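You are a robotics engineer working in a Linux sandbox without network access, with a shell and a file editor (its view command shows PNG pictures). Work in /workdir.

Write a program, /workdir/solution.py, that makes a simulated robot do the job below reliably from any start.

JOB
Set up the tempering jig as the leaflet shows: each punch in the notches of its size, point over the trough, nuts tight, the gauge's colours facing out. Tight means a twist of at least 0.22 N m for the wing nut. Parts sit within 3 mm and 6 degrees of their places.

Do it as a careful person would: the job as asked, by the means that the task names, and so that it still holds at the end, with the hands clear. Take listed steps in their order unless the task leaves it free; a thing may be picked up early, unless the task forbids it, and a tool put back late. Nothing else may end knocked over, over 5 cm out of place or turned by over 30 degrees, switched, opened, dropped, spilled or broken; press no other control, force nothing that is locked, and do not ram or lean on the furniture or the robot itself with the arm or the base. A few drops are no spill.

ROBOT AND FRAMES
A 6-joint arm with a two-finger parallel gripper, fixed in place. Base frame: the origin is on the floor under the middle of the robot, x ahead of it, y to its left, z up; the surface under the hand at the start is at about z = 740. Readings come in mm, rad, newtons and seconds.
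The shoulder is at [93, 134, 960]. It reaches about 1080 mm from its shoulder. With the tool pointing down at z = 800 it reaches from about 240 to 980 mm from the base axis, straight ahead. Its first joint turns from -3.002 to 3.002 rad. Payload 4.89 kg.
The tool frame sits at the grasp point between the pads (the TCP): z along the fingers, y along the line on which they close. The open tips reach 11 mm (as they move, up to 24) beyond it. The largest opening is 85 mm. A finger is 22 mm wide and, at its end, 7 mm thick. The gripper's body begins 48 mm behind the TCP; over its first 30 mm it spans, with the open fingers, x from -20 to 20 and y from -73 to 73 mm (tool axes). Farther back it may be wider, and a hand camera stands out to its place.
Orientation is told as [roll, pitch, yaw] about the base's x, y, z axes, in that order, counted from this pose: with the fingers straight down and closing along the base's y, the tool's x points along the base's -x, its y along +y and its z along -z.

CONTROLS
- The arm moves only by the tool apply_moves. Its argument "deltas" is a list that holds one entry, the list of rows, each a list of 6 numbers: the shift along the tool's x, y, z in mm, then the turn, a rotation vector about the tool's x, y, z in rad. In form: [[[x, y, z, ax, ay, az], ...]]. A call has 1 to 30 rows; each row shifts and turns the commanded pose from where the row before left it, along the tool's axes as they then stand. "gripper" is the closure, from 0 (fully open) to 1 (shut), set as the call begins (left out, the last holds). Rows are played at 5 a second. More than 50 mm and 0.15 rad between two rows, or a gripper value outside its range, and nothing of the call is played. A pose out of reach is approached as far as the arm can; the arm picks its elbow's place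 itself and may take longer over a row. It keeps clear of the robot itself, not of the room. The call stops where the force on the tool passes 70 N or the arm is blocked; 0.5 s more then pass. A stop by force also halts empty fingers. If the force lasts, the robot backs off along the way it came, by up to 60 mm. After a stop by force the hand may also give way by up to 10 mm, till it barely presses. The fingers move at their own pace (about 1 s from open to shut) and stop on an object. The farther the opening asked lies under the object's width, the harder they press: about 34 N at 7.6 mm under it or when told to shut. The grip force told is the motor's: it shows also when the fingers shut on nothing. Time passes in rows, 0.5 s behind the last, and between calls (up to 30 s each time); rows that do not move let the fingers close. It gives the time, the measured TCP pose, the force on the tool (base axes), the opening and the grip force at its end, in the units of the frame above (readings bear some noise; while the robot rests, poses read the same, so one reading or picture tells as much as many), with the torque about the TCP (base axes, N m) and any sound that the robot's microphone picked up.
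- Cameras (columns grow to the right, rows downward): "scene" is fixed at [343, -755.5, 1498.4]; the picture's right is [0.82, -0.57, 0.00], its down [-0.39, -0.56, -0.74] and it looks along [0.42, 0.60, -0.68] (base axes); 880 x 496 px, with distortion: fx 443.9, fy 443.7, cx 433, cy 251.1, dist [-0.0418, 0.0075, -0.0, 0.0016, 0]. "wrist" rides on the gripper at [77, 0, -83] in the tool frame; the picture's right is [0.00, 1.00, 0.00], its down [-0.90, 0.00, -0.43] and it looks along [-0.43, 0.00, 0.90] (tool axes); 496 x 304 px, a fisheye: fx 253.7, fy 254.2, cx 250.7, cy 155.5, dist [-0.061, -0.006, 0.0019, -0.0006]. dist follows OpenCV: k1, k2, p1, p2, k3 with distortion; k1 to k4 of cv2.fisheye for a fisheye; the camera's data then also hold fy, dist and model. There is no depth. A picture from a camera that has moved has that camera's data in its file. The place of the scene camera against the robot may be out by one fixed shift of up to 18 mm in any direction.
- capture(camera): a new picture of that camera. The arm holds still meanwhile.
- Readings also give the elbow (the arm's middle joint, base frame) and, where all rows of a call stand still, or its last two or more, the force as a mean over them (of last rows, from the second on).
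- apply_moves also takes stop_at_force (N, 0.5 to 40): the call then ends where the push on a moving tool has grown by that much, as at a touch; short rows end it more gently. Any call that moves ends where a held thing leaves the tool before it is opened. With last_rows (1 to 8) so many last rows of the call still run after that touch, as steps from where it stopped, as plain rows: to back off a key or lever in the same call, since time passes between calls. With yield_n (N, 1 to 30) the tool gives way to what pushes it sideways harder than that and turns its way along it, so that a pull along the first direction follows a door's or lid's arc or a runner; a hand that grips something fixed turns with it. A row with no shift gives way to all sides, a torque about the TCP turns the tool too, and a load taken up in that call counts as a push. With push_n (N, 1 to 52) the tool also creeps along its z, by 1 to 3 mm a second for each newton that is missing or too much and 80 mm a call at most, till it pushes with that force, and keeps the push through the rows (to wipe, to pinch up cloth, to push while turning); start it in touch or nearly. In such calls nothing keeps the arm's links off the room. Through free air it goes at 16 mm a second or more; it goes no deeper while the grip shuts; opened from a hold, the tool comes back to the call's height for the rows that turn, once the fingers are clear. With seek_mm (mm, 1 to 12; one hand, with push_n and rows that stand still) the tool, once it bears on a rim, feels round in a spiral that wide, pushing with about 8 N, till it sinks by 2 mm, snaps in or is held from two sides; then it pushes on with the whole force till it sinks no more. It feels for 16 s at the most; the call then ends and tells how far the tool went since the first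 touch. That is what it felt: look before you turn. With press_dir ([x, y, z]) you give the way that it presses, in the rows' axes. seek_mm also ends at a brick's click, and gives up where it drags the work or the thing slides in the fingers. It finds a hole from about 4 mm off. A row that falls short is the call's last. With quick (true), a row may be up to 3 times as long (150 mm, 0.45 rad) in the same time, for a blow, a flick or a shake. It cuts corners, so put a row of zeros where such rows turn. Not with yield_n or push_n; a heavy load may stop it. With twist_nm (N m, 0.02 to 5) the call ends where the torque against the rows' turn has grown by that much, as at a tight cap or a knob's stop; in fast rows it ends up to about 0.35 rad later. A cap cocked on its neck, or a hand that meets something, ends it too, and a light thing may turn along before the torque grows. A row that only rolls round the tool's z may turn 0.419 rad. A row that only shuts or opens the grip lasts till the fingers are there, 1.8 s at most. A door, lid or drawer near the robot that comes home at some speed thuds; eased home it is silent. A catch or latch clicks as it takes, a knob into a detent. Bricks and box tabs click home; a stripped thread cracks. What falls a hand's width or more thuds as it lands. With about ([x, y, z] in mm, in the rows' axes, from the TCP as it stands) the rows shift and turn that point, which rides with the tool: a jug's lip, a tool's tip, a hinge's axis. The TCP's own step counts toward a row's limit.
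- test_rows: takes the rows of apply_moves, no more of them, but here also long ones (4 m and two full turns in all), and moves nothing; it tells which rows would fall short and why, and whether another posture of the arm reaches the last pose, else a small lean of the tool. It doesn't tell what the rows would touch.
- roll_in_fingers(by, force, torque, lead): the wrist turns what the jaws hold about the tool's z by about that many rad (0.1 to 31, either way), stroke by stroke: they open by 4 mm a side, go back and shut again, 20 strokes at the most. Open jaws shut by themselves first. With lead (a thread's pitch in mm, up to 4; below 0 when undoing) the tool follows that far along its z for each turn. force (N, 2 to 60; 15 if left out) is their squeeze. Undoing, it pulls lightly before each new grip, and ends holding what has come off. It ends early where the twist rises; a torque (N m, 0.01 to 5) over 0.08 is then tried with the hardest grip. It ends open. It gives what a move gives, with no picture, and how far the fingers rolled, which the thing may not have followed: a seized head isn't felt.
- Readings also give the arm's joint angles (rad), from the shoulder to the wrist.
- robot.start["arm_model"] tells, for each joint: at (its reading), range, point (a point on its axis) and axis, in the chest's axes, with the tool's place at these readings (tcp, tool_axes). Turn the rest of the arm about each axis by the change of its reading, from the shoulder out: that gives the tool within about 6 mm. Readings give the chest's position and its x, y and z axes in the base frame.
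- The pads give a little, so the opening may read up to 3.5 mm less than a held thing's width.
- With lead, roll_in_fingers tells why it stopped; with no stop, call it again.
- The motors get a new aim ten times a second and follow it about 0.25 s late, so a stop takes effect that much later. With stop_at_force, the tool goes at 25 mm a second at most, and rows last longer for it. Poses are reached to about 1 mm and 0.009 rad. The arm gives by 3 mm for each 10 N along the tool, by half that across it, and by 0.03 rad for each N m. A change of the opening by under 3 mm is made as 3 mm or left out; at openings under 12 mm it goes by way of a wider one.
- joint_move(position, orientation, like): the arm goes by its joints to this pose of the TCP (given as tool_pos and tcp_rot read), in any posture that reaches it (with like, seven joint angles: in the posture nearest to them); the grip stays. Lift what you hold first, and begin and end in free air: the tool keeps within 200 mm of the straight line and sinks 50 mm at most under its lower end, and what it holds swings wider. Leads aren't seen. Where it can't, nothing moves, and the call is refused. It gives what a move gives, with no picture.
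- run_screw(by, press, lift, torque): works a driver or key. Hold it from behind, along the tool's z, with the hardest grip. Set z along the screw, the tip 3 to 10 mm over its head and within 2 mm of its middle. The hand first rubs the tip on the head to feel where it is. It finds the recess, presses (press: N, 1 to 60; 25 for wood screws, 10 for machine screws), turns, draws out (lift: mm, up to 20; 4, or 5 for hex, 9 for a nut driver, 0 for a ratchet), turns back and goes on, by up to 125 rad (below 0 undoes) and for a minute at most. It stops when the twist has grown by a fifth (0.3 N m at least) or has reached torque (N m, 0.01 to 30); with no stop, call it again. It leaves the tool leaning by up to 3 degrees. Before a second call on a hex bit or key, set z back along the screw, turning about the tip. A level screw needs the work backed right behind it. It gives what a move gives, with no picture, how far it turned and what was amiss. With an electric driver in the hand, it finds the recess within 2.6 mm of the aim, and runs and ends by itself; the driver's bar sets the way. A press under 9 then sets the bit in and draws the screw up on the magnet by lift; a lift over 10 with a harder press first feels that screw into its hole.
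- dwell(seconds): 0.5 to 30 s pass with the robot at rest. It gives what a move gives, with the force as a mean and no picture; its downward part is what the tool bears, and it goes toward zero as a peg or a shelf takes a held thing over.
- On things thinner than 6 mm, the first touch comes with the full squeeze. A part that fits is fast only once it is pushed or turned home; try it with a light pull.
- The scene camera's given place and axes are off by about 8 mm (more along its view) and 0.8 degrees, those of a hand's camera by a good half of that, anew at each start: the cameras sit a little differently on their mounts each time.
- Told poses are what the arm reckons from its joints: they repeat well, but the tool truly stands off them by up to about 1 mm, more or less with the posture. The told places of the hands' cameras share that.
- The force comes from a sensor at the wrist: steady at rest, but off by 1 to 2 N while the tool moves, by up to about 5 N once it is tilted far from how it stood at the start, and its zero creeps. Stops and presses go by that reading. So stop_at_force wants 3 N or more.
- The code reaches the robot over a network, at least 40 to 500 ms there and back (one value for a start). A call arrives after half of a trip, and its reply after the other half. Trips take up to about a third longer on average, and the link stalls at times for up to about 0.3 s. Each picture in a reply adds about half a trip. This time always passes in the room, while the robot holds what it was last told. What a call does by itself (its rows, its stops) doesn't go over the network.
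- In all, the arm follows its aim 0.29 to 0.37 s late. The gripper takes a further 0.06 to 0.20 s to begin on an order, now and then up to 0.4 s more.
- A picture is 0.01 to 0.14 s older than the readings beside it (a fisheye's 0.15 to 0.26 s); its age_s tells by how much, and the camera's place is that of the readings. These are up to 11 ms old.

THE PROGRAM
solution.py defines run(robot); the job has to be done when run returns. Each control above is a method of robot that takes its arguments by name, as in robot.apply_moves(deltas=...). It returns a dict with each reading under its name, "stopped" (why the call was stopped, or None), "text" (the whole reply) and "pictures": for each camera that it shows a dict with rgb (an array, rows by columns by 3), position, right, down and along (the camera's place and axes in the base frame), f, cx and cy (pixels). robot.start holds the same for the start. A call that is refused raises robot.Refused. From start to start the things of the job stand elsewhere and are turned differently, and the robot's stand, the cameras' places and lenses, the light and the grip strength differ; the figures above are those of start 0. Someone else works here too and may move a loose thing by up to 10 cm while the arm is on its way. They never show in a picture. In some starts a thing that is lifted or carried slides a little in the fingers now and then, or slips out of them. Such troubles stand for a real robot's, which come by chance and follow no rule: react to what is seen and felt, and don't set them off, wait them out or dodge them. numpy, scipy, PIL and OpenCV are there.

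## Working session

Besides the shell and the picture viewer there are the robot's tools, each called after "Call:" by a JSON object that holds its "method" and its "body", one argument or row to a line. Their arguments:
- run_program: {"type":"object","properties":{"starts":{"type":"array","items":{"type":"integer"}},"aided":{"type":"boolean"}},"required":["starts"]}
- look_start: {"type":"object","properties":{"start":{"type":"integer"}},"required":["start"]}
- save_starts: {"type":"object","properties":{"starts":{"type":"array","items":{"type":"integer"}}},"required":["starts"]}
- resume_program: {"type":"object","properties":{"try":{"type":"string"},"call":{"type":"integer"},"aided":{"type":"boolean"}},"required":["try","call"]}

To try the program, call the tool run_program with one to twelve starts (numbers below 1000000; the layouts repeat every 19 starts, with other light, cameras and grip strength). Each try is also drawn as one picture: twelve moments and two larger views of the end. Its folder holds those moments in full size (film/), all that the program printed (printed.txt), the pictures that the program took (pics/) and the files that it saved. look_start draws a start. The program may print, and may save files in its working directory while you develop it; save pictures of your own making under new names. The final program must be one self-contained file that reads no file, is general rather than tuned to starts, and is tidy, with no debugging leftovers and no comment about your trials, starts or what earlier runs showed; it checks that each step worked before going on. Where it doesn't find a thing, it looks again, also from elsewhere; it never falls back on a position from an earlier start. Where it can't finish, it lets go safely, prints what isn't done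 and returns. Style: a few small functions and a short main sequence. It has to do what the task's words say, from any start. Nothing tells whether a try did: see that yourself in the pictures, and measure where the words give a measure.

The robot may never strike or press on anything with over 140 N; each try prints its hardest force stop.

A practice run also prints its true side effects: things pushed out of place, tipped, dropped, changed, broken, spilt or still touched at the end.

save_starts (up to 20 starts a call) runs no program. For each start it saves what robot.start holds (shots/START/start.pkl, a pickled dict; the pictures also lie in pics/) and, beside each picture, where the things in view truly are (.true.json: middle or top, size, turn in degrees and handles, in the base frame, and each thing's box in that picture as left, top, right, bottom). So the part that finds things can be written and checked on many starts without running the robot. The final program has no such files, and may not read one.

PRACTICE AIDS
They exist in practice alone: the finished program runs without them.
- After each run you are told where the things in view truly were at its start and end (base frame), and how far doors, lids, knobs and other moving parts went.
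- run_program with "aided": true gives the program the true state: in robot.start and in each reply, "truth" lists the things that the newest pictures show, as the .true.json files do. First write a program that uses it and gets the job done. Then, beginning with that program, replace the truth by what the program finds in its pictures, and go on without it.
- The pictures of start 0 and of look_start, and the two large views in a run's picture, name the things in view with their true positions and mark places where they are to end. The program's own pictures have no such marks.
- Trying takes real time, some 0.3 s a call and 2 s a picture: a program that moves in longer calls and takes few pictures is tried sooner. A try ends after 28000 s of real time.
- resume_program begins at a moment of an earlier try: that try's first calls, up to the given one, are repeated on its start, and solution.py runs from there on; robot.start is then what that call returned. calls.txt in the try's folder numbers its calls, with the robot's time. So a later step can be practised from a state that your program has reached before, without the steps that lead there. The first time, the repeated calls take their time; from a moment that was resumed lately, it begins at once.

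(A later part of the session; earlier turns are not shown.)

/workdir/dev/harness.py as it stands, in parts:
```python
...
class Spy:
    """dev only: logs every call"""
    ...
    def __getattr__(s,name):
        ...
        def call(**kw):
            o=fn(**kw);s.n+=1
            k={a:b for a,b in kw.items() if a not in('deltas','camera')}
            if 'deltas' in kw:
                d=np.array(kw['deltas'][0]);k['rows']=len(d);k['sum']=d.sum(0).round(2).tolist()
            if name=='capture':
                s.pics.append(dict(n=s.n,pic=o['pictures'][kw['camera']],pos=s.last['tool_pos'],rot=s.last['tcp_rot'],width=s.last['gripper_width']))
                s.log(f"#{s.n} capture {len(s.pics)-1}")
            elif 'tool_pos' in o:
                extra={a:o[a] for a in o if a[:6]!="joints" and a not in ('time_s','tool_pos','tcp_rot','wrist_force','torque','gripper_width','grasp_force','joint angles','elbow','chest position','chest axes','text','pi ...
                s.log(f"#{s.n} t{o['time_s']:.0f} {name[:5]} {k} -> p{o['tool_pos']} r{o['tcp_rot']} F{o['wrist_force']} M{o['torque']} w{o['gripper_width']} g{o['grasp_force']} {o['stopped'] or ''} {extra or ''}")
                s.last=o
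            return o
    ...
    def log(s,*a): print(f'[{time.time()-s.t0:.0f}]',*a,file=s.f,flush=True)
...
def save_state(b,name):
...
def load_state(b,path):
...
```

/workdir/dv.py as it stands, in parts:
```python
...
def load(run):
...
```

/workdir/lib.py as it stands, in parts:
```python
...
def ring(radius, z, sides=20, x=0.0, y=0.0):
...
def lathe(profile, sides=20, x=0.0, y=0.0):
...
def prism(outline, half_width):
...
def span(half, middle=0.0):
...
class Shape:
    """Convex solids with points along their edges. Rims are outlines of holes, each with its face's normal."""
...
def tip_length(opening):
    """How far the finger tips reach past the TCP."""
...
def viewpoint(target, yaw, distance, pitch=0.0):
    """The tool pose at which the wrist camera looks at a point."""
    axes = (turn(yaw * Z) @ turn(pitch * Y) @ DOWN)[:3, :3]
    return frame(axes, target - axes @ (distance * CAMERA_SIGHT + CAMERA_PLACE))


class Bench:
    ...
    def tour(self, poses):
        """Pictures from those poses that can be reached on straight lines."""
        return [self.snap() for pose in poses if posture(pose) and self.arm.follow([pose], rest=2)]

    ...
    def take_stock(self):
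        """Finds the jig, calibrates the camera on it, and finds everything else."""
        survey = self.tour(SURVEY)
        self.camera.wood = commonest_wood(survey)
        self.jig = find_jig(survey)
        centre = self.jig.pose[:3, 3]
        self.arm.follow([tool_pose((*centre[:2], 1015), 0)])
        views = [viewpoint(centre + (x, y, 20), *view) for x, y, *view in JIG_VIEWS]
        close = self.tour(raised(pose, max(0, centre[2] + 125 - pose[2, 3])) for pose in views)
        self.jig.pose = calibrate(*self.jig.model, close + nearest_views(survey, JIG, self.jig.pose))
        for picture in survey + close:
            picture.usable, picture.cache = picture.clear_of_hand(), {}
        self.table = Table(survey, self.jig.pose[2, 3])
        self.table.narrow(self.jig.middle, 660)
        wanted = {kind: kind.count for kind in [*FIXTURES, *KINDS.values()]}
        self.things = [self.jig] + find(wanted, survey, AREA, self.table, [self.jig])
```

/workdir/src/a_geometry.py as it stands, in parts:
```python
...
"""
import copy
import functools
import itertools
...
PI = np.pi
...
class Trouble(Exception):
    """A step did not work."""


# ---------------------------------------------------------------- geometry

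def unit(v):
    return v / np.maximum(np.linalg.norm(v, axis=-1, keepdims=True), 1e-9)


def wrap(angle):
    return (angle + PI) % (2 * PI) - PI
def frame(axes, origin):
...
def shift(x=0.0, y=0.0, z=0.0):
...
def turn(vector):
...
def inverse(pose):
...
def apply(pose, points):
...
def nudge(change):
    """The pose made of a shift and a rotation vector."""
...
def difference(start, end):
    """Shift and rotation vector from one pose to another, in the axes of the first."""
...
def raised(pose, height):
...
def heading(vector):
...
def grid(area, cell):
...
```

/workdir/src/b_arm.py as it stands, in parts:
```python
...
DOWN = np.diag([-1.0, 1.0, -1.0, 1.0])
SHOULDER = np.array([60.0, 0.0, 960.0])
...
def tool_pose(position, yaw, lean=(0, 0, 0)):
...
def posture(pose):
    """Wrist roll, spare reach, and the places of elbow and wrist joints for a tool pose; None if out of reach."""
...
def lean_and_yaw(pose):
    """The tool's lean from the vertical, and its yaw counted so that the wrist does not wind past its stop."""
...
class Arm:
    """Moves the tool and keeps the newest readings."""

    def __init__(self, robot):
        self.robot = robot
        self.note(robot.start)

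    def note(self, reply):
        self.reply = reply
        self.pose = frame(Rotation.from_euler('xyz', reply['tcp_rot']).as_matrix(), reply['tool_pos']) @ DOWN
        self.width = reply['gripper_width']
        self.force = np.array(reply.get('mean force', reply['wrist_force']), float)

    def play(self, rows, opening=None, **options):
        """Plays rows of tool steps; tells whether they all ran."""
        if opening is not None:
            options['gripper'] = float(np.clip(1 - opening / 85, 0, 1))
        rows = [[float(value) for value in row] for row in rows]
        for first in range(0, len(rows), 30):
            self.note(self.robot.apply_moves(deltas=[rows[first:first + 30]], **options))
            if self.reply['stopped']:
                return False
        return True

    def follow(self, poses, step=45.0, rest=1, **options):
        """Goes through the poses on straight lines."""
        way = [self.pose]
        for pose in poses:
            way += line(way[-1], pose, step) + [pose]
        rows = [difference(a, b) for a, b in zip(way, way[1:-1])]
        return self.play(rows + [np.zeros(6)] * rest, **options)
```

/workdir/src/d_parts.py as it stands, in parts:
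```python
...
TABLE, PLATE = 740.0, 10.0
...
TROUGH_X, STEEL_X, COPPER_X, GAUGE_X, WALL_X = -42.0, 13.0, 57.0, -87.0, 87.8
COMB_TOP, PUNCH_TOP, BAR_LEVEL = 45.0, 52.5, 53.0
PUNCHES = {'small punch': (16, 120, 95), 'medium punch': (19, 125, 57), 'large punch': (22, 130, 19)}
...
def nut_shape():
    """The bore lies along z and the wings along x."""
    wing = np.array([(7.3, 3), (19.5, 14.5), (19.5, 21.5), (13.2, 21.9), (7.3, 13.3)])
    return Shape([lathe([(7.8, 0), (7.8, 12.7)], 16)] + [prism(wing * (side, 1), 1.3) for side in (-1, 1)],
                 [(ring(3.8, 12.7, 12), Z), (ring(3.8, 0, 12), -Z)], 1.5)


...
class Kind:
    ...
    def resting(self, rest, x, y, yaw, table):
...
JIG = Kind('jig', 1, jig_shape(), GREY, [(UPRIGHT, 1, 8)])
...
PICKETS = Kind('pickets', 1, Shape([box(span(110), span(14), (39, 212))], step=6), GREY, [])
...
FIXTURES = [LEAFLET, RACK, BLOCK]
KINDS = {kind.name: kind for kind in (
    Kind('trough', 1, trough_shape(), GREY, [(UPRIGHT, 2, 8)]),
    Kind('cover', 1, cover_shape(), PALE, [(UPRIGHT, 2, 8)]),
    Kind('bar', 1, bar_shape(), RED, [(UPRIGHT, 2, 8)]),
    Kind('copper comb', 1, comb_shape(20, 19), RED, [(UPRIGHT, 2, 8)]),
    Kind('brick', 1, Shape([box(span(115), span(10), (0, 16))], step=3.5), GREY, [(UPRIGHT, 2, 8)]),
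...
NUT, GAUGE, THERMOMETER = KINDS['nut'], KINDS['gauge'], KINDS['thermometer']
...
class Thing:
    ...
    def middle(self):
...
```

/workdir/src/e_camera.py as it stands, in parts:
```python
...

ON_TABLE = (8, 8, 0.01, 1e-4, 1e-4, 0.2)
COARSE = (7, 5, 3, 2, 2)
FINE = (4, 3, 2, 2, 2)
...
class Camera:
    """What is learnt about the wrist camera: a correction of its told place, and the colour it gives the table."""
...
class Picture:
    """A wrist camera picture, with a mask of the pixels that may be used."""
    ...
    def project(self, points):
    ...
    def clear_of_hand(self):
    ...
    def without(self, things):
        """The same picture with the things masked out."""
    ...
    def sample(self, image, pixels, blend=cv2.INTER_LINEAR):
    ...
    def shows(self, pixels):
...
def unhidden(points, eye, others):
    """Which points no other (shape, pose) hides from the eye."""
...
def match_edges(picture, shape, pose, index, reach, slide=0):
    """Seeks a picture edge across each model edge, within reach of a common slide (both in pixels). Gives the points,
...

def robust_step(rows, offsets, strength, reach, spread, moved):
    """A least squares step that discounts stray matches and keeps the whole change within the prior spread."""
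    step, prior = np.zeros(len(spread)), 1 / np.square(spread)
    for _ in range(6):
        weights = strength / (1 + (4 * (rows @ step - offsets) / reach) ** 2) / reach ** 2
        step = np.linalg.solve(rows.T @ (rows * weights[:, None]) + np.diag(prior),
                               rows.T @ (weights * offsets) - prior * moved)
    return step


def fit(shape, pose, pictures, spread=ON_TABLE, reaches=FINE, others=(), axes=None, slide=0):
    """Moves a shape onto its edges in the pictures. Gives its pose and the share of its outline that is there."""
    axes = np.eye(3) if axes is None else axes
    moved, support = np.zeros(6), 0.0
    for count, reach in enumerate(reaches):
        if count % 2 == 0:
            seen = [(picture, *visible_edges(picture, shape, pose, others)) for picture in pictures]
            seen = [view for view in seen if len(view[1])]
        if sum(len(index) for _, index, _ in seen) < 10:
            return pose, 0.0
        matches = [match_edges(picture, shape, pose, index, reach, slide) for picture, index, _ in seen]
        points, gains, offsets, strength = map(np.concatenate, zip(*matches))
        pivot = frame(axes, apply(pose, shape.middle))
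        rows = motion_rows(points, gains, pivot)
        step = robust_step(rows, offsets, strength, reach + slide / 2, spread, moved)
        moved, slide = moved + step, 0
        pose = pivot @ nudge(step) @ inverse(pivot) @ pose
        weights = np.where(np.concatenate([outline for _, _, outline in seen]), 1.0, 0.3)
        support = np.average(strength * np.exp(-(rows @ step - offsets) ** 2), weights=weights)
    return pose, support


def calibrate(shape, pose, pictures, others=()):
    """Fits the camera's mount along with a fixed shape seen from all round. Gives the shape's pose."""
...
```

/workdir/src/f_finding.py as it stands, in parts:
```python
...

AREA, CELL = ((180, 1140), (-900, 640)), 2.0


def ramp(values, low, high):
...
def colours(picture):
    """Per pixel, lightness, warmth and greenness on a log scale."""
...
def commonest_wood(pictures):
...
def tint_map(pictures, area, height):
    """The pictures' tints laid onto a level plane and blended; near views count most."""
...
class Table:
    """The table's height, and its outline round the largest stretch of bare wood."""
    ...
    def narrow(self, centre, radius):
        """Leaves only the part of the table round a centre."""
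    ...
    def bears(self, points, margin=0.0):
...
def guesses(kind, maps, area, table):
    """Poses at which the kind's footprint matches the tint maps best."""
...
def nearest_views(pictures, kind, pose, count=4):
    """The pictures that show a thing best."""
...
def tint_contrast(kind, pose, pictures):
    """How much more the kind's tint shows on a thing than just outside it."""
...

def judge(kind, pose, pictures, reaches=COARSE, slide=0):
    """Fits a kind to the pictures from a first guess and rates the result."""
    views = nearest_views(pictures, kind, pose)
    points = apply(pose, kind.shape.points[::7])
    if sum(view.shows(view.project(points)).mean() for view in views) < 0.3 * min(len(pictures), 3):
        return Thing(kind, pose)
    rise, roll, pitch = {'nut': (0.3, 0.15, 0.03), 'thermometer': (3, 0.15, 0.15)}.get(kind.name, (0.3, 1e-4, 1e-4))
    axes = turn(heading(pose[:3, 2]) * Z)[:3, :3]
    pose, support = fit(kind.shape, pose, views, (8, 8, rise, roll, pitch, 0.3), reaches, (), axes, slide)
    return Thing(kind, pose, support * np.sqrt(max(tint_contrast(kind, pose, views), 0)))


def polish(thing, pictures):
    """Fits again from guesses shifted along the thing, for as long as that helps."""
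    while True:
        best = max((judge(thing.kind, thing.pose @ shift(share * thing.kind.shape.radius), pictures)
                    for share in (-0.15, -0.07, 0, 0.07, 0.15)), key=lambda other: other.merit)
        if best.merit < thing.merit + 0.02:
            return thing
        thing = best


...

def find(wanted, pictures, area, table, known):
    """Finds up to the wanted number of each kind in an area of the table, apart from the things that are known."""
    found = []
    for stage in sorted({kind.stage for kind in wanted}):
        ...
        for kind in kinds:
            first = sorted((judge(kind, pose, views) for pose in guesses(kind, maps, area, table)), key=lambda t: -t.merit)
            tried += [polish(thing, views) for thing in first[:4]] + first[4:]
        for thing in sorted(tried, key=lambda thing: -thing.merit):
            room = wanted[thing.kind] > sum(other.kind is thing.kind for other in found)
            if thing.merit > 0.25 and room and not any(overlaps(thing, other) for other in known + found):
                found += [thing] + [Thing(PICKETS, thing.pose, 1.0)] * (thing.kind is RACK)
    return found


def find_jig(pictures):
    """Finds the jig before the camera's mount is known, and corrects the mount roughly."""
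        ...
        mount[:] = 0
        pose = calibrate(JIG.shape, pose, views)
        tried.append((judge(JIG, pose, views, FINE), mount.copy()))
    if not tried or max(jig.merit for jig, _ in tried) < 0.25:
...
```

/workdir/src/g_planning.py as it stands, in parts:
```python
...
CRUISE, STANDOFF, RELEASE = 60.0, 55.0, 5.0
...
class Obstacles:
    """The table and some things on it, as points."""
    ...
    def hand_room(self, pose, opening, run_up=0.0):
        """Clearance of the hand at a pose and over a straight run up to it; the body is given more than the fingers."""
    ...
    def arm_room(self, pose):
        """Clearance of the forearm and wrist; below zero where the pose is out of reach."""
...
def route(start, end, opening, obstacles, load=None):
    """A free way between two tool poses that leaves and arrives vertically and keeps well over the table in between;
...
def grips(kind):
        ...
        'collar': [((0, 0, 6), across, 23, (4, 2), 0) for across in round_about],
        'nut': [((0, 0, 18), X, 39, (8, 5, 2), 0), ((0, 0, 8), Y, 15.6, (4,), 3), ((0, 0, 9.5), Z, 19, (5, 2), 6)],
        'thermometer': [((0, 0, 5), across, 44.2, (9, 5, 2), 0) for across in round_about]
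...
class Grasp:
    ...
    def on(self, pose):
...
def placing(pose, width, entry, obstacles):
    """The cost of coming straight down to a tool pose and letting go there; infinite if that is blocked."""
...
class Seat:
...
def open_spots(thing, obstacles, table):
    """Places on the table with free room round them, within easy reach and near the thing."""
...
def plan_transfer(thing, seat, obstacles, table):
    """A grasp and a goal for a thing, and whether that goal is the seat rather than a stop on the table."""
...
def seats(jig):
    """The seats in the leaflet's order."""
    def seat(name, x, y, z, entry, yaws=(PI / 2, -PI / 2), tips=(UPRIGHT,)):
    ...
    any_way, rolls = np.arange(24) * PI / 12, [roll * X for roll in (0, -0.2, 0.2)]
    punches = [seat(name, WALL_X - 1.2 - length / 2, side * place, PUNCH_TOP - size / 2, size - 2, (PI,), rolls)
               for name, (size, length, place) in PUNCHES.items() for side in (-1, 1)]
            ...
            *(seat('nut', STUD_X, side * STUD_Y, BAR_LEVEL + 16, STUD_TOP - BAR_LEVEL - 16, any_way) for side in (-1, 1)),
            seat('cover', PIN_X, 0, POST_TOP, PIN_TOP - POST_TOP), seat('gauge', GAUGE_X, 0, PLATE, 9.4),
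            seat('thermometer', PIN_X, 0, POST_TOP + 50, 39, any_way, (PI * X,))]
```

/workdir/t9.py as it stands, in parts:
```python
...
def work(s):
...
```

View /workdir/tmp/a.png

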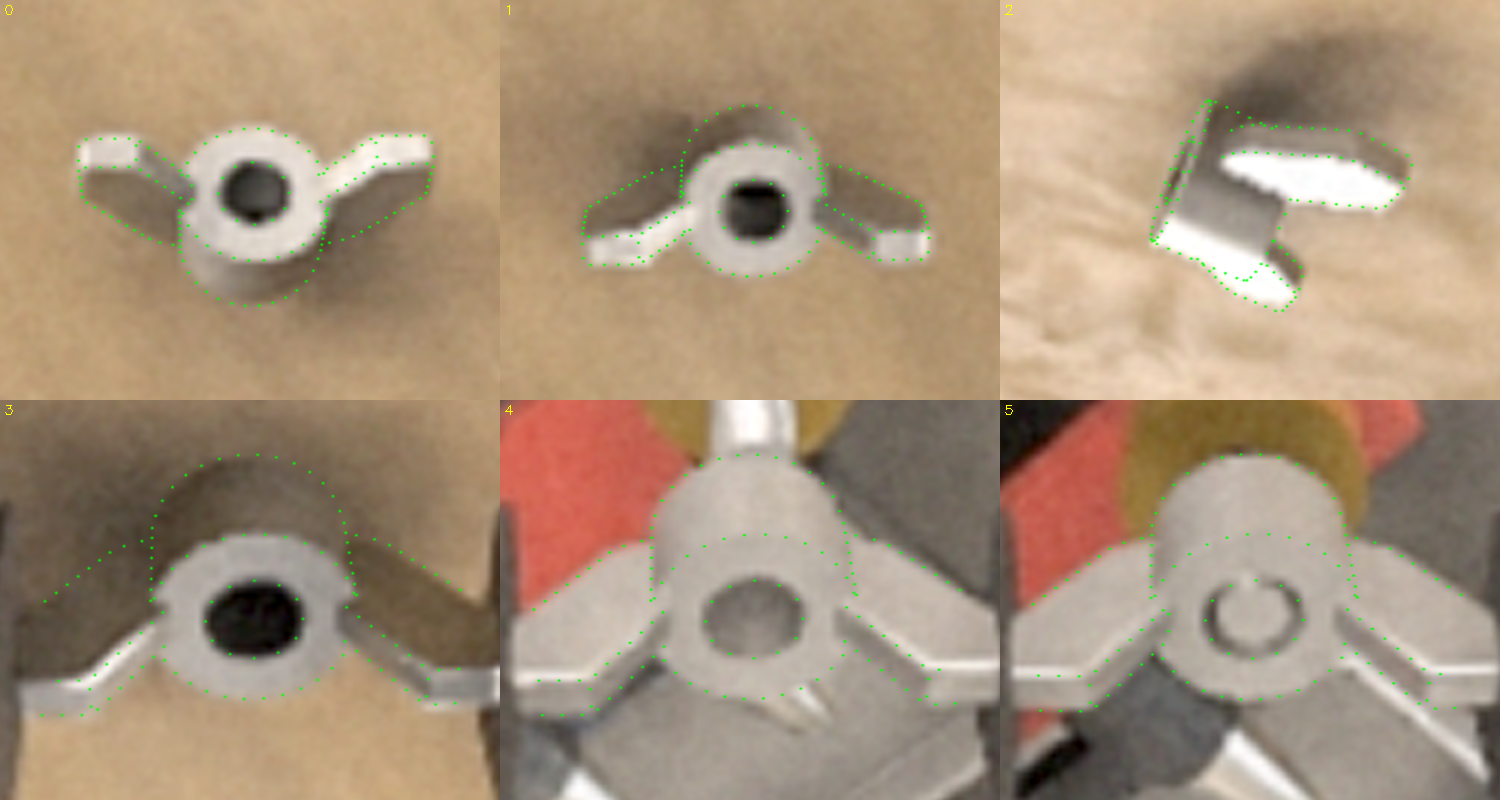

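```bash
cd /workdir; python - <<'EOF'
def sub(p,*pairs):
    s=open(p).read()
    for a,b in pairs:
        assert a in s,(p,a)
        s=s.replace(a,b)
    open(p,'w').write(s)
sub('src/d_parts.py',
('''    wing = np.array([(7.3, 3), (19.5, 14.5), (19.5, 21.5), (13.2, 21.9), (7.3, 13.3)])
    return Shape([lathe([(7.8, 0), (7.8, 12.7)], 16)] + [prism(wing * (side, 1), 1.3) for side in (-1, 1)],
                 [(ring(3.8, 12.7, 12), Z), (ring(3.8, 0, 12), -Z)], 1.5)''',
'''    wing = np.array([(7, 1.8), (11.5, 4), (19.3, 14.5), (19.3, 22), (13, 22), (7, 12.8)])
    return Shape([lathe([(8.5, 0), (8.5, 12.5)], 16)] + [prism(wing * (side, 1), 1.75) for side in (-1, 1)],
                 [(ring(4.1, 12.5, 12), Z), (ring(4.1, 0, 12), -Z)], 1.5)'''),
('45.0, 52.5, 53.0','45.0, 53.0, 53.7'))
sub('src/g_planning.py',
("((0, 0, 18), X, 39, (8, 5, 2), 0), ((0, 0, 8), Y, 15.6, (4,), 3)","((0, 0, 18), X, 39.5, (8, 5, 2), 0), ((0, 0, 8), Y, 16.5, (4,), 0)"),
("WALL_X - 1.2 - length / 2","WALL_X - 1.6 - length / 2"))
sub('src/b_arm.py',
('''    """Moves the tool and keeps the newest readings."""

    def __init__(self, robot):
        self.robot = robot
        self.note(robot.start)
''','''    """Moves the tool, and keeps the newest readings and the pose that the arm aims at."""

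    def __init__(self, robot):
        self.robot = robot
        self.note(robot.start)
        self.aim = self.pose
'''),
('''        self.force = np.array(reply.get('mean force', reply['wrist_force']), float)
''',''),
('''            if self.reply['stopped']:
                return False
        return True
''','''            self.aim = functools.reduce(np.matmul, map(nudge, np.array(rows[first:first + 30])), self.aim)
            error = difference(self.aim, self.pose)
            astray = self.reply['stopped'] or np.abs(error / (4, 4, 4, 0.05, 0.05, 0.05)).max() > 1
            self.aim = self.pose if astray else self.aim @ nudge(error / 4)
            if astray:
                return False
        return True
'''),
("way = [self.pose]","way = [self.aim]"),
('''        return self.play(rows + [np.zeros(6)] * rest, **options)''','''        return self.play(rows + [np.zeros(6)] * rest, **options)

    def grip(self, opening):
        self.play([np.zeros(6)], opening)
        self.play([np.zeros(6)])'''))
sub('src/f_finding.py',
('''    rise, roll, pitch = {'nut': (0.3, 0.15, 0.03), 'thermometer': (3, 0.15, 0.15)}.get(kind.name, (0.3, 1e-4, 1e-4))
    axes = turn(heading(pose[:3, 2]) * Z)[:3, :3]
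    pose, support = fit(kind.shape, pose, views, (8, 8, rise, roll, pitch, 0.3), reaches, (), axes, slide)
    return Thing(kind, pose, support * np.sqrt(max(tint_contrast(kind, pose, views), 0)))
''','''    spread = WOBBLES.get(kind, ON_TABLE) if len(views) > 1 else ON_TABLE
    pose, support = fit(kind.shape, pose, views, spread, reaches, (), turn(heading(pose[:3, 2]) * Z)[:3, :3])
    afloat = apply(pose, kind.shape.corners)[:, 2].min() - floor
    return Thing(kind, pose, support * np.sqrt(max(tint_contrast(kind, pose, views), 0)) * np.exp(-(afloat / 7) ** 2))
'''),
("def judge(kind, pose, pictures, reaches=COARSE, slide=0):","def judge(kind, pose, pictures, floor, reaches=COARSE):"),
("def polish(thing, pictures):","def polish(thing, pictures, floor):"),
("thing.kind.shape.radius), pictures)","thing.kind.shape.radius), pictures, floor)"),
("sorted((judge(kind, pose, views) for pose in guesses(kind, maps, area, table)), key=lambda t: -t.merit)","sorted((judge(kind, pose, views, table.height) for pose in guesses(kind, maps, area, table)),\n                           key=lambda thing: -thing.merit)"),
("polish(thing, views)","polish(thing, views, table.height)"),
("judge(JIG, pose, views, FINE)","judge(JIG, pose, views, pose[2, 3], FINE)"),
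("def find(wanted, pictures, area, table, known):","def find(wanted, pictures, area, table, known, least=0.25):"),
("thing.merit > 0.25 and room","thing.merit > least and room"),
("AREA, CELL = ((180, 1140), (-900, 640)), 2.0\n","AREA, CELL = ((180, 1140), (-900, 640)), 2.0\nWOBBLES = {NUT: (8, 8, 0.3, 0.15, 0.03, 0.3), THERMOMETER: (8, 8, 3, 0.15, 0.15, 0.3)}\n"),
('''def find_jig(''','''def leftovers(pictures, table, known):
    """Places on the table where something shows that is none of the known things, the most marked first."""
    places = grid(AREA, CELL)
    tint = tint_map([picture.without(known) for picture in pictures], AREA, table.height + 10).max(2)
    marked = ndimage.gaussian_filter(tint * table.bears(places, 20), 5)
    peaks = (marked == ndimage.maximum_filter(marked, 41)) & (marked > 0.2)
    return [np.r_[place, table.height + 10] for place in places[peaks][np.argsort(-marked[peaks])]]


def colourfulness(pose, side, pictures):
    """How much the colour changes along one long face of the gauge."""
    points = apply(pose, np.insert(grid((span(50), (8, 21)), 2.0), 1, 6 * side, 2))
    changes = [0.0]
    for picture in pictures:
        pixels = picture.project(points)
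        if side * unit(picture.pose[:3, 3] - pose[:3, 3]) @ pose[:3, 1] > 0.3 and picture.shows(pixels).mean() > 0.7:
            hues = picture.sample(colours(picture), pixels)[picture.shows(pixels).all(1), :, 1:]
            changes.append(np.linalg.norm(hues.mean(1).std(0)))
    return max(changes)


def find_jig('''))
sub('src/e_camera.py',
("def fit(shape, pose, pictures, spread=ON_TABLE, reaches=FINE, others=(), axes=None, slide=0):","def fit(shape, pose, pictures, spread=ON_TABLE, reaches=FINE, others=(), axes=None):"),
("match_edges(picture, shape, pose, index, reach, slide) for picture, index, _ in seen","match_edges(picture, shape, pose, index, reach) for picture, index, _ in seen"),
('''strength, reach + slide / 2, spread, moved)
        moved, slide = moved + step, 0
''','''strength, reach, spread, moved)
        moved = moved + step
'''),
("ON_TABLE = (8, 8, 0.01, 1e-4, 1e-4, 0.2)","ON_TABLE = (8, 8, 0.05, 1e-4, 1e-4, 0.3)"))
sub('src/g_planning.py',("seat('gauge', GAUGE_X, 0, PLATE, 9.4)","seat('gauge', GAUGE_X, 0, PLATE, 9.4, (PI / 2,))"))
EOF
cat > src/h_bench.py <<'EOF'


# ---------------------------------------------------------------- looking

CAMERA_PLACE, CAMERA_SIGHT = np.array([77.0, 0, -83]), unit(np.array([-0.43, 0, 0.903]))
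SURVEY = ([tool_pose((410, y, 1015), 0, 0.15 * Y) for y in (330, 70, -190, -450, -700)]
          + [tool_pose((620, y, 1015), 0, 0.1 * Y) for y in (-620, -400, -150, 100, 350)]
          + [tool_pose(SHOULDER + (810 * np.cos(pan), 810 * np.sin(pan), 55), pan)
             for pan in (0.55, 0.25, -0.05, -0.35, -0.58, -0.8)])
JIG_VIEWS = ((0, 0, 0, 250, 0), (20, 90, 0.3, 200, 0), (0, 80, PI / 2, 200, 0), (0, -80, -PI / 2, 200, 0),
             (20, -90, -0.3, 200, 0), (0, 0, 0, 200, -0.5), (0, 0, 0, 200, 0.5))
WIDE_OPEN, SURE = 85.0, 0.55


def viewpoint(target, yaw, distance, pitch=0.0):
    """The tool pose at which the wrist camera looks at a point."""
    axes = (turn(yaw * Z) @ turn(pitch * Y) @ DOWN)[:3, :3]
    return frame(axes, target - axes @ (distance * CAMERA_SIGHT + CAMERA_PLACE))


def displacement(kind, first, second):
    """How far a kind's corners lie apart between two poses, at the most."""
    return np.linalg.norm(apply(first, kind.shape.corners) - apply(second, kind.shape.corners), axis=1).max()


class Bench:
    """The arm, what is known of the table and the things on it, and the thing in the hand with its pose there."""

    def __init__(self, robot):
        self.arm, self.camera = Arm(robot), Camera()
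        self.jig, self.table, self.things = None, None, []
        self.load, self.held = None, None

    def obstacles(self, without=None):
        return Obstacles([thing for thing in self.things if thing is not without], self.table)

    def neighbours(self, thing):
        return [other for other in self.things if other is not thing and other.kind is not PICKETS and
                np.linalg.norm(other.middle - thing.middle) < other.kind.shape.radius + thing.kind.shape.radius + 50]

    def missing(self):
        counts = {kind: kind.count - sum(thing.kind is kind for thing in self.things) for kind in KINDS.values()}
        return {kind: count for kind, count in counts.items() if count > 0}

    def snap(self):
        shot = self.arm.robot.capture(camera='wrist')['pictures']['wrist']
        return Picture(shot, self.arm.pose, self.arm.width, self.camera)

    def tour(self, poses):
        """Pictures from those poses that can be reached on straight lines."""
        return [self.snap() for pose in poses if posture(pose) and self.arm.follow([pose], rest=2, opening=WIDE_OPEN)]

    def travel(self, pose, opening=None):
        """Takes the hand to a pose, round the things on the table."""
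        way = route(self.arm.pose, pose, opening or self.arm.width, self.obstacles(self.load),
                    self.load and (self.load.kind.shape, self.held))
        if way is None:
            raise Trouble('there was no free way')
        if not self.arm.follow(way, rest=2, opening=opening):
            raise Trouble('a move was cut short')

    def look_at(self, point, distance, count=3):
        """Pictures of a point from different sides."""
        obstacles, pictures = self.obstacles(), []
        tall = [thing.model for thing in self.things if thing.kind in (*FIXTURES, PICKETS)]
        views = [viewpoint(point, yaw, distance, pitch) for pitch in (0, -0.25, 0.3) for yaw in np.arange(12) * PI / 6]
        views = [view for view in views if obstacles.arm_room(view) > 10 and obstacles.hand_room(view, WIDE_OPEN) > 17]

        def worth(view):
            eye = apply(view, CAMERA_PLACE)
            novelty = min([np.linalg.norm(eye - picture.pose[:3, 3]) for picture in pictures] + [0.6 * distance])
            return (novelty + 100 * unhidden(point[None], eye, tall)[0] - 40 * np.hypot(*view[:2, 2])
                    - 8 * abs(lean_and_yaw(view)[1] - lean_and_yaw(self.arm.pose)[1]))

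        while views and len(pictures) < count:
            view = views.pop(int(np.argmax([worth(view) for view in views])))
            with contextlib.suppress(Trouble):
                self.travel(view, WIDE_OPEN)
                pictures.append(self.snap())
        return pictures

    def search(self, point, half, replacing=None):
        """Looks for the missing things in a square round a point, in place of a doubtful thing that lies there."""
        pictures = self.look_at(point, 150 + 0.8 * half)
        self.things = [thing for thing in self.things if thing is not replacing]
        if pictures:
            area = span(half, point[0]), span(half, point[1])
            self.things += find(self.missing(), pictures, area, self.table, self.things, 0.35)

    def find_jig(self):
        """Finds the jig and the table, and calibrates the camera on the jig. Gives the pictures of the whole table."""
        survey = self.tour(SURVEY)
        self.camera.wood = commonest_wood(survey)
        self.jig = find_jig(survey)
        centre = self.jig.pose[:3, 3]
        self.arm.follow([tool_pose((*centre[:2], 1015), 0)])
        views = [viewpoint(centre + (x, y, 20), *view) for x, y, *view in JIG_VIEWS]
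        close = self.tour(raised(pose, max(0, centre[2] + 125 - pose[2, 3])) for pose in views)
        self.jig.pose = calibrate(*self.jig.model, close + nearest_views(survey, JIG, self.jig.pose))
        for picture in survey:
            picture.usable, picture.cache = picture.clear_of_hand(), {}
        self.table = Table(survey, self.jig.pose[2, 3])
        self.table.narrow(self.jig.middle, 660)
        self.things = [self.jig] + find(dict.fromkeys(FIXTURES, 1), survey, AREA, self.table, [self.jig])
        return survey

    def take_stock(self, survey=None):
        """Finds all loose parts afresh; looks closely at doubtful ones, and at whatever else shows while any is missing."""
        if survey is None:
            self.travel(SURVEY[0], WIDE_OPEN)
            survey = self.tour(SURVEY)
        self.things = [thing for thing in self.things if thing.placed or thing.kind.name not in KINDS]
        found = find(self.missing(), survey, AREA, self.table, self.things)
        self.things += found
        for thing in sorted(found, key=lambda thing: thing.merit):
            if thing.merit < SURE and thing.kind.stage > 1 or thing.merit < 0.4 or thing.kind is THERMOMETER:
                self.search(thing.middle, 20 + thing.kind.shape.radius, thing)
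        for place in leftovers(survey, self.table, self.things)[:12]:
            if self.missing():
                self.search(place, 80)

    def confirm(self, thing):
        """Measures a loose thing again from where the hand is. Tells how far it lies off; raises if it is gone."""
        pictures, floor = [self.snap().without(self.neighbours(thing))], apply(thing.pose, thing.kind.shape.corners)[:, 2].min()
        seen = polish(judge(thing.kind, thing.pose, pictures, floor), pictures, floor)
        if seen.merit < 0.3:
            raise Lost(thing, thing.middle)
        before, thing.pose = thing.pose, seen.pose
        return displacement(thing.kind, before, seen.pose)

    def face_colours(self, gauge):
        """Turns the gauge's model so that its y axis points out of the coloured face."""
        pictures = self.look_at(gauge.middle, 190, 4)
        front, back = (colourfulness(gauge.pose, side, pictures) for side in (1, -1))
        if max(front, back) < 0.08:
            raise Lost(gauge, gauge.middle)
        if back > front:
            gauge.pose = gauge.pose @ turn(PI * Z)
EOF
cat > src/i_handling.py <<'EOF'


# ---------------------------------------------------------------- handling

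TIGHT, PITCH = 0.45, 1.25
IN_HAND = (4, 0.05, 3, 1e-3, 0.1, 1e-3)
FREE = (3, 3, 3, 0.05, 0.05, 0.05)


def pick(bench, thing, grasp):
    """Takes a thing up, having checked from afar and from near that it lies as planned."""
    arm = bench.arm
    bench.travel(grasp.on(thing.pose) @ shift(z=-STANDOFF), grasp.opening)
    if bench.confirm(thing) > 6:
        raise Trouble(f'the {thing.kind.name} had shifted')
    standoff = arm.pose
    try:
        arm.follow([grasp.on(thing.pose) @ shift(z=-40)], rest=0)
        arrived = arm.follow([grasp.on(thing.pose)], step=5, rest=2, stop_at_force=6)
        if bench.confirm(thing) > 3 or not (arrived or np.linalg.norm(difference(grasp.on(thing.pose), arm.pose)[:3]) < 2.5):
            raise Trouble(f'the fingers did not get round the {thing.kind.name}')
        arm.grip(0)
        if not -3.5 < arm.width - grasp.width < 2:
            arm.grip(grasp.opening)
            raise Lost(thing, thing.middle)
    except Trouble:
        arm.follow([standoff], step=15)
        raise
    off = difference(arm.pose, grasp.on(thing.pose))
    bench.load, bench.held = thing, nudge(off * (1, 0, 1, 0, 1, 0)) @ inverse(grasp.tool)
    arm.follow([raised(arm.pose, 12)], step=5, rest=0)


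def measure_load(bench):
    """Finds how the load sits in the fingers now, in case it has slid."""
    arm, kind, picture = bench.arm, bench.load.kind, bench.snap()
    pivot, assumed = shift(z=tip_length(arm.width) - 5), arm.pose @ bench.held
    slides = [nudge(np.array([x, 0, z, 0, pitch, 0])) for x, z, pitch in itertools.product((0, -5, 5), (0, 4), (0, -0.12, 0.12))]
    fits = [fit(kind.shape, arm.pose @ pivot @ slide @ inverse(pivot) @ bench.held, [picture], IN_HAND, COARSE, (), arm.pose[:3, :3])
            for slide in slides]
    pose, _ = max(fits, key=lambda found: found[1] + 0.03 * (displacement(kind, found[0], assumed) < 2))
    if displacement(kind, pose, assumed) > 2:
        bench.held = inverse(arm.pose) @ pose


def lower(bench, goal, entry, allowed):
    """Lowers the load onto a goal, feeling for the way in if it catches more than the allowed height above it."""
    arm = bench.arm
    for _ in range(3):
        bench.travel(raised(goal @ inverse(bench.held), entry + 12))
        measure_load(bench)
        tool = goal @ inverse(bench.held)
        arm.follow([raised(tool, entry + 6)], step=5)
        arm.follow([raised(tool, -3)], step=2, stop_at_force=4)
        if arm.pose[2, 3] > tool[2, 3] + allowed and holding(bench):
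            arm.play([np.zeros(6)] * 3, push_n=7, seek_mm=3, press_dir=list(-arm.pose[2, :3]))
            if arm.pose[2, 3] < tool[2, 3] + allowed:
                arm.follow([raised(tool, arm.pose[2, 3] - tool[2, 3] + 1.5)], step=2)
                arm.follow([raised(tool, -3)], step=1.5, stop_at_force=4)
        if not holding(bench):
            raise Trouble(f'the {bench.load.kind.name} slipped')
        if arm.pose[2, 3] < tool[2, 3] + allowed:
            return
        arm.follow([raised(arm.pose, entry + 12 + tool[2, 3] - arm.pose[2, 3])], step=5)
    raise Trouble(f'the {bench.load.kind.name} did not go in')


def holding(bench):
    return bench.arm.width > 1.5


def let_go(bench):
    """Opens the fingers a little and backs off. The load is taken to stay where it was held."""
    arm, thing = bench.arm, bench.load
    thing.pose, bench.load = arm.pose @ bench.held, None
    arm.grip(arm.width + RELEASE + 0.5)
    arm.follow([arm.pose @ shift(z=-STANDOFF)], step=15, rest=2)


def sits(bench, thing, goal):
    """Checks in pictures that a thing sits at its goal; if not, notes where it is."""
    others = [other.model for other in bench.neighbours(thing)]
    pose, support = fit(thing.kind.shape, goal, [bench.snap()], FREE, FINE, others)
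    if support < 0.45 or displacement(thing.kind, pose, goal) > 2.7:
        pictures = bench.look_at(apply(goal, thing.kind.shape.middle), 170 + 0.4 * thing.kind.shape.radius)
        pose, support = max((fit(thing.kind.shape, start, pictures, FREE, COARSE, others) for start in (goal, thing.pose, pose)),
                            key=lambda found: found[1])
    thing.pose = pose
    return support > 0.4 and displacement(thing.kind, pose, goal) < 3.5


def stroke(bench, nut):
    """The tool poses, wings along the pads, with the longest free clockwise turn round a nut."""
    obstacles, options = bench.obstacles(nut), []
    place = nut.pose[:3, 3] + (4 + tip_length(16.5)) * Z
    for start in heading(nut.pose[:3, 0]) + np.array([0, PI]):
        poses = [tool_pose(place, start - k * PI / 10) for k in range(11)]
        options.append(list(itertools.takewhile(
            lambda pose: obstacles.arm_room(pose) > 0 and abs(posture(pose)['roll']) < 2.7 and obstacles.hand_room(pose, 48) > 1, poses)))
    return max(options, key=len)


def screw_down(bench, nut):
    """Runs a nut down by its hub in half turns, then tightens it with the wings bearing on the edges of the pads."""
    arm = bench.arm
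    for count in range(32):
        poses = stroke(bench, nut)
        if len(poses) < 3:
            break
        if count == 0:
            bench.travel(raised(poses[0], 45), 48)
        arm.follow([raised(poses[0], PITCH / 2)], **({} if count else dict(step=5, stop_at_force=8)))
        slack = arm.reply['torque'][2]
        arm.grip(0)
        if not 13 < arm.width < 21:
            break
        free = arm.play([(0, 0, PITCH / 20, 0, 0, PI / 10)] * (len(poses) - 1) + [np.zeros(6)], twist_nm=0.15)
        twist = arm.reply['torque'][2] - slack
        while not free and twist < TIGHT and lean_and_yaw(arm.pose)[1] > lean_and_yaw(poses[-1])[1]:
            arm.play([(0, 0, 0, 0, 0, 0.07), np.zeros(6), np.zeros(6)])
            twist = arm.reply['torque'][2] - slack
        nut.pose = shift(*nut.pose[:3, 3]) @ turn((heading(arm.pose[:3, 0]) + 0.4 * (not free)) * Z)
        arm.grip(48)
        if twist >= TIGHT:
            arm.follow([raised(arm.pose, STANDOFF)], step=15, rest=2)
            return
    arm.grip(48)
    arm.follow([raised(arm.pose, STANDOFF)], step=15, rest=2)
    raise Trouble('the nut did not come tight')


def put_aside(bench):
    """Sets the load down on a free spot of the table, lying as nearly as it is held."""
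    thing, arm = bench.load, bench.arm
    obstacles, thing.pose = bench.obstacles(thing), arm.pose @ bench.held
    goals = [thing.kind.resting(rest, *spot, yaw, bench.table.height) for spot in open_spots(thing, obstacles, bench.table)
             for rest in range(len(thing.kind.rests)) for yaw in np.arange(12) * PI / 6]

    def cost(goal):
        tool = goal @ inverse(bench.held)
        return placing(tool, arm.width, 20, obstacles) + 10 * np.linalg.norm(difference(arm.pose, tool)[3:5]) + 10 * tool[2, 2]

    lower(bench, min(goals, key=cost), 5, 6)
    let_go(bench)
EOF
cat > src/j_main.py <<'EOF'


# ---------------------------------------------------------------- the job

def next_part(bench, kind):
    """The loose part of a kind that lies nearest to the robot."""
    for attempt in range(3):
        loose = [thing for thing in bench.things if thing.kind is kind and not thing.placed]
        if loose:
            return min(loose, key=lambda thing: np.linalg.norm(thing.middle - SHOULDER))
        if attempt < 2:
            bench.take_stock()
    raise Trouble(f'no {kind.name} was found')


def advance(bench, seat):
    """Moves a part one step towards its seat; tells whether it now sits there."""
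    thing = next_part(bench, seat.kind)
    if thing.kind is GAUGE:
        bench.face_colours(thing)
    plan = plan_transfer(thing, seat, bench.obstacles(thing), bench.table)
    if plan is None:
        raise Trouble(f'the {thing.kind.name} could not be reached')
    grasp, goal, final = plan
    pick(bench, thing, grasp)
    lower(bench, goal, *((seat.entry, 13 if thing.kind is NUT else 2.5) if final else (5, 6)))
    let_go(bench)
    if not final:
        thing.pose = goal
        return False
    if thing.kind is NUT:
        thing.pose = goal
        screw_down(bench, thing)
        goal = thing.pose
    if not sits(bench, thing, goal):
        raise Trouble(f'the {thing.kind.name} does not sit in its place')
    thing.pose, thing.placed = goal, True
    return True


def recover(bench, trouble):
    """Empties the hand and looks for what has been lost."""
    if bench.load:
        bench.arm.play([np.zeros(6)] * 3)
        if holding(bench):
            return put_aside(bench)
        trouble, bench.load = Lost(bench.load, apply(bench.arm.pose @ bench.held, bench.load.kind.shape.middle)), None
    if isinstance(trouble, Lost):
        bench.search(np.r_[trouble.place[:2], bench.table.height], 130, trouble.thing)


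def fill(bench, seat):
    trouble = Trouble(f'the {seat.kind.name} did not reach its place')
    for _ in range(10):
        try:
            if advance(bench, seat):
                return
        except Trouble as error:
            trouble = error
            recover(bench, error)
    raise trouble


def run(robot):
    bench, todo = Bench(robot), None
    try:
        bench.take_stock(bench.find_jig())
        todo = seats(bench.jig.pose)
        while todo:
            fill(bench, todo[0])
            todo.pop(0)
        print('The jig is set up.')
    except (Trouble, robot.Refused) as trouble:
        print(f'Stopped: {trouble}. Not done:', ', '.join(seat.kind.name for seat in todo) if todo else 'everything')
    bench.arm.follow([raised(bench.arm.pose, max(0, 1000 - bench.arm.pose[2, 3]))])
EOF
python - <<'EOF'
p='/workdir/src/a_geometry.py';s=open(p).read()
s=s.replace("import copy\n","import contextlib\nimport copy\n").replace('''    """A step did not work."""
''','''    """A step did not work."""


class Lost(Trouble):
    """A thing is not where it was thought to be, and has to be sought round a place."""

    def __init__(self, thing, place):
        super().__init__(f'the {thing.kind.name} was lost')
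        self.thing, self.place = thing, place
''')
open(p,'w').write(s)
EOF
cat > dev/trace.py <<'EOF'
SPY=None;RESUME=None
def E(a,b): return (difference(a,b)*(1,1,1,1e3,1e3,1e3)).round(1)
def hook(owner,name,before=None,after=None):
    g=owner if isinstance(owner,dict) else None
    fn=g[name] if g is not None else getattr(owner,name)
    def w(*a,**k):
        c=before(*a,**k) if before else None
        try: r=fn(*a,**k)
        except Trouble as e:
            if not getattr(e,'told',0): SPY.log('!!',name,repr(e));e.told=1
            raise
        if after: after(r,c,*a,**k)
        return r
    if g is not None: g[name]=w
    else: setattr(owner,name,w)
G=globals()
LASTFIT=[]
hook(G,'fit',None,lambda r,c,*a,**k:(LASTFIT.append(r),LASTFIT.__delitem__(slice(0,-40))))
hook(G,'polish',None,lambda r,c,*a,**k:G.__setitem__('LASTPOL',r))
def tl(F): return ' '.join(f'{t.kind.name}{t.middle.round().astype(int).tolist()}:{t.merit:.2f}' for t in F)
hook(G,'find',None,lambda r,c,w,*a,**k:SPY.log('find',[k.name for k in w] if len(w)<5 else len(w),'->',tl(r if len(r)<5 else sorted(r,key=lambda t:t.merit)[:5]),len(r)))
hook(Bench,'confirm',lambda b,t:t.pose,lambda r,c,b,t:SPY.log('  confirm',E(c,t.pose),round(LASTPOL.merit,2)))
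hook(Bench,'take_stock',None,lambda r,c,b,*a:(SPY.log('stock missing',[k.name for k in b.missing()]),save_state(b,f'stock{SPY.n}')))
hook(Bench,'face_colours',lambda b,t:t.pose,lambda r,c,b,t:SPY.log('  colours flip',not np.allclose(c,t.pose)))
hook(G,'colourfulness',None,lambda r,c,*a:SPY.log('  colourfulness',round(float(r),3)))
def ln(T): return int(np.degrees(np.linalg.norm(lean_and_yaw(T)[0])))
hook(G,'plan_transfer',None,lambda r,c,t,*a:SPY.log('==',t.kind.name,t.middle.round(),r and (r[2],r[0].width,round(r[0].opening),ln(r[0].on(t.pose)),ln(r[1]@r[0].tool),r[1][:3,3].round())))
hook(G,'pick',None,lambda r,c,b,t,g:SPY.log('  picked w',b.arm.width))
hook(G,'measure_load',lambda b:b.held,lambda r,c,b:SPY.log('  load',E(np.eye(4),inverse(b.arm.pose)@max(LASTFIT[-18:],key=lambda f:f[1])[0]@inverse(c)),'sup',round(LASTFIT[-18][1],2),round(max(f[1] for f in LASTFIT[-18:]),2),'SLID' if c is not b.held else ''))
hook(G,'lower',None,lambda r,c,b,g,*a:SPY.log('  lowered',E(g,b.arm.pose@b.held)))
hook(G,'sits',None,lambda r,c,b,t,g:SPY.log('  sits',r,E(g,t.pose),round(LASTFIT[-1][1],2)))
hook(G,'screw_down',None,lambda r,c,b,t:SPY.log('  screwed'))
hook(G,'advance');hook(G,'recover',lambda b,t:SPY.log('recover',t,b.arm.pose[:3,3],b.arm.width))
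hook(G,'fill',None,lambda r,c,b,s:save_state(b,f's{sum(t.placed for t in b.things)}'))
real_run=run
def run(robot):
    global SPY
    SPY=Spy(robot)
    if RESUME:
        Bench.find_jig=lambda b:load_state(b,RESUME) or 'resumed'
        ts=Bench.take_stock;Bench.take_stock=lambda b,s=None:None if s=='resumed' else ts(b,s)
        n=sum(t[3] for t in pickle.load(open(RESUME,'rb'))['things']);se=G['seats'];G['seats']=lambda j:se(j)[n:]
    try: real_run(SPY)
    finally: pickle.dump(SPY.pics,open('pics.pkl','wb'))
EOF
python build.py all dev/harness.py dev/trace.py; python -c "import solution"
```

```text
(no output)
```

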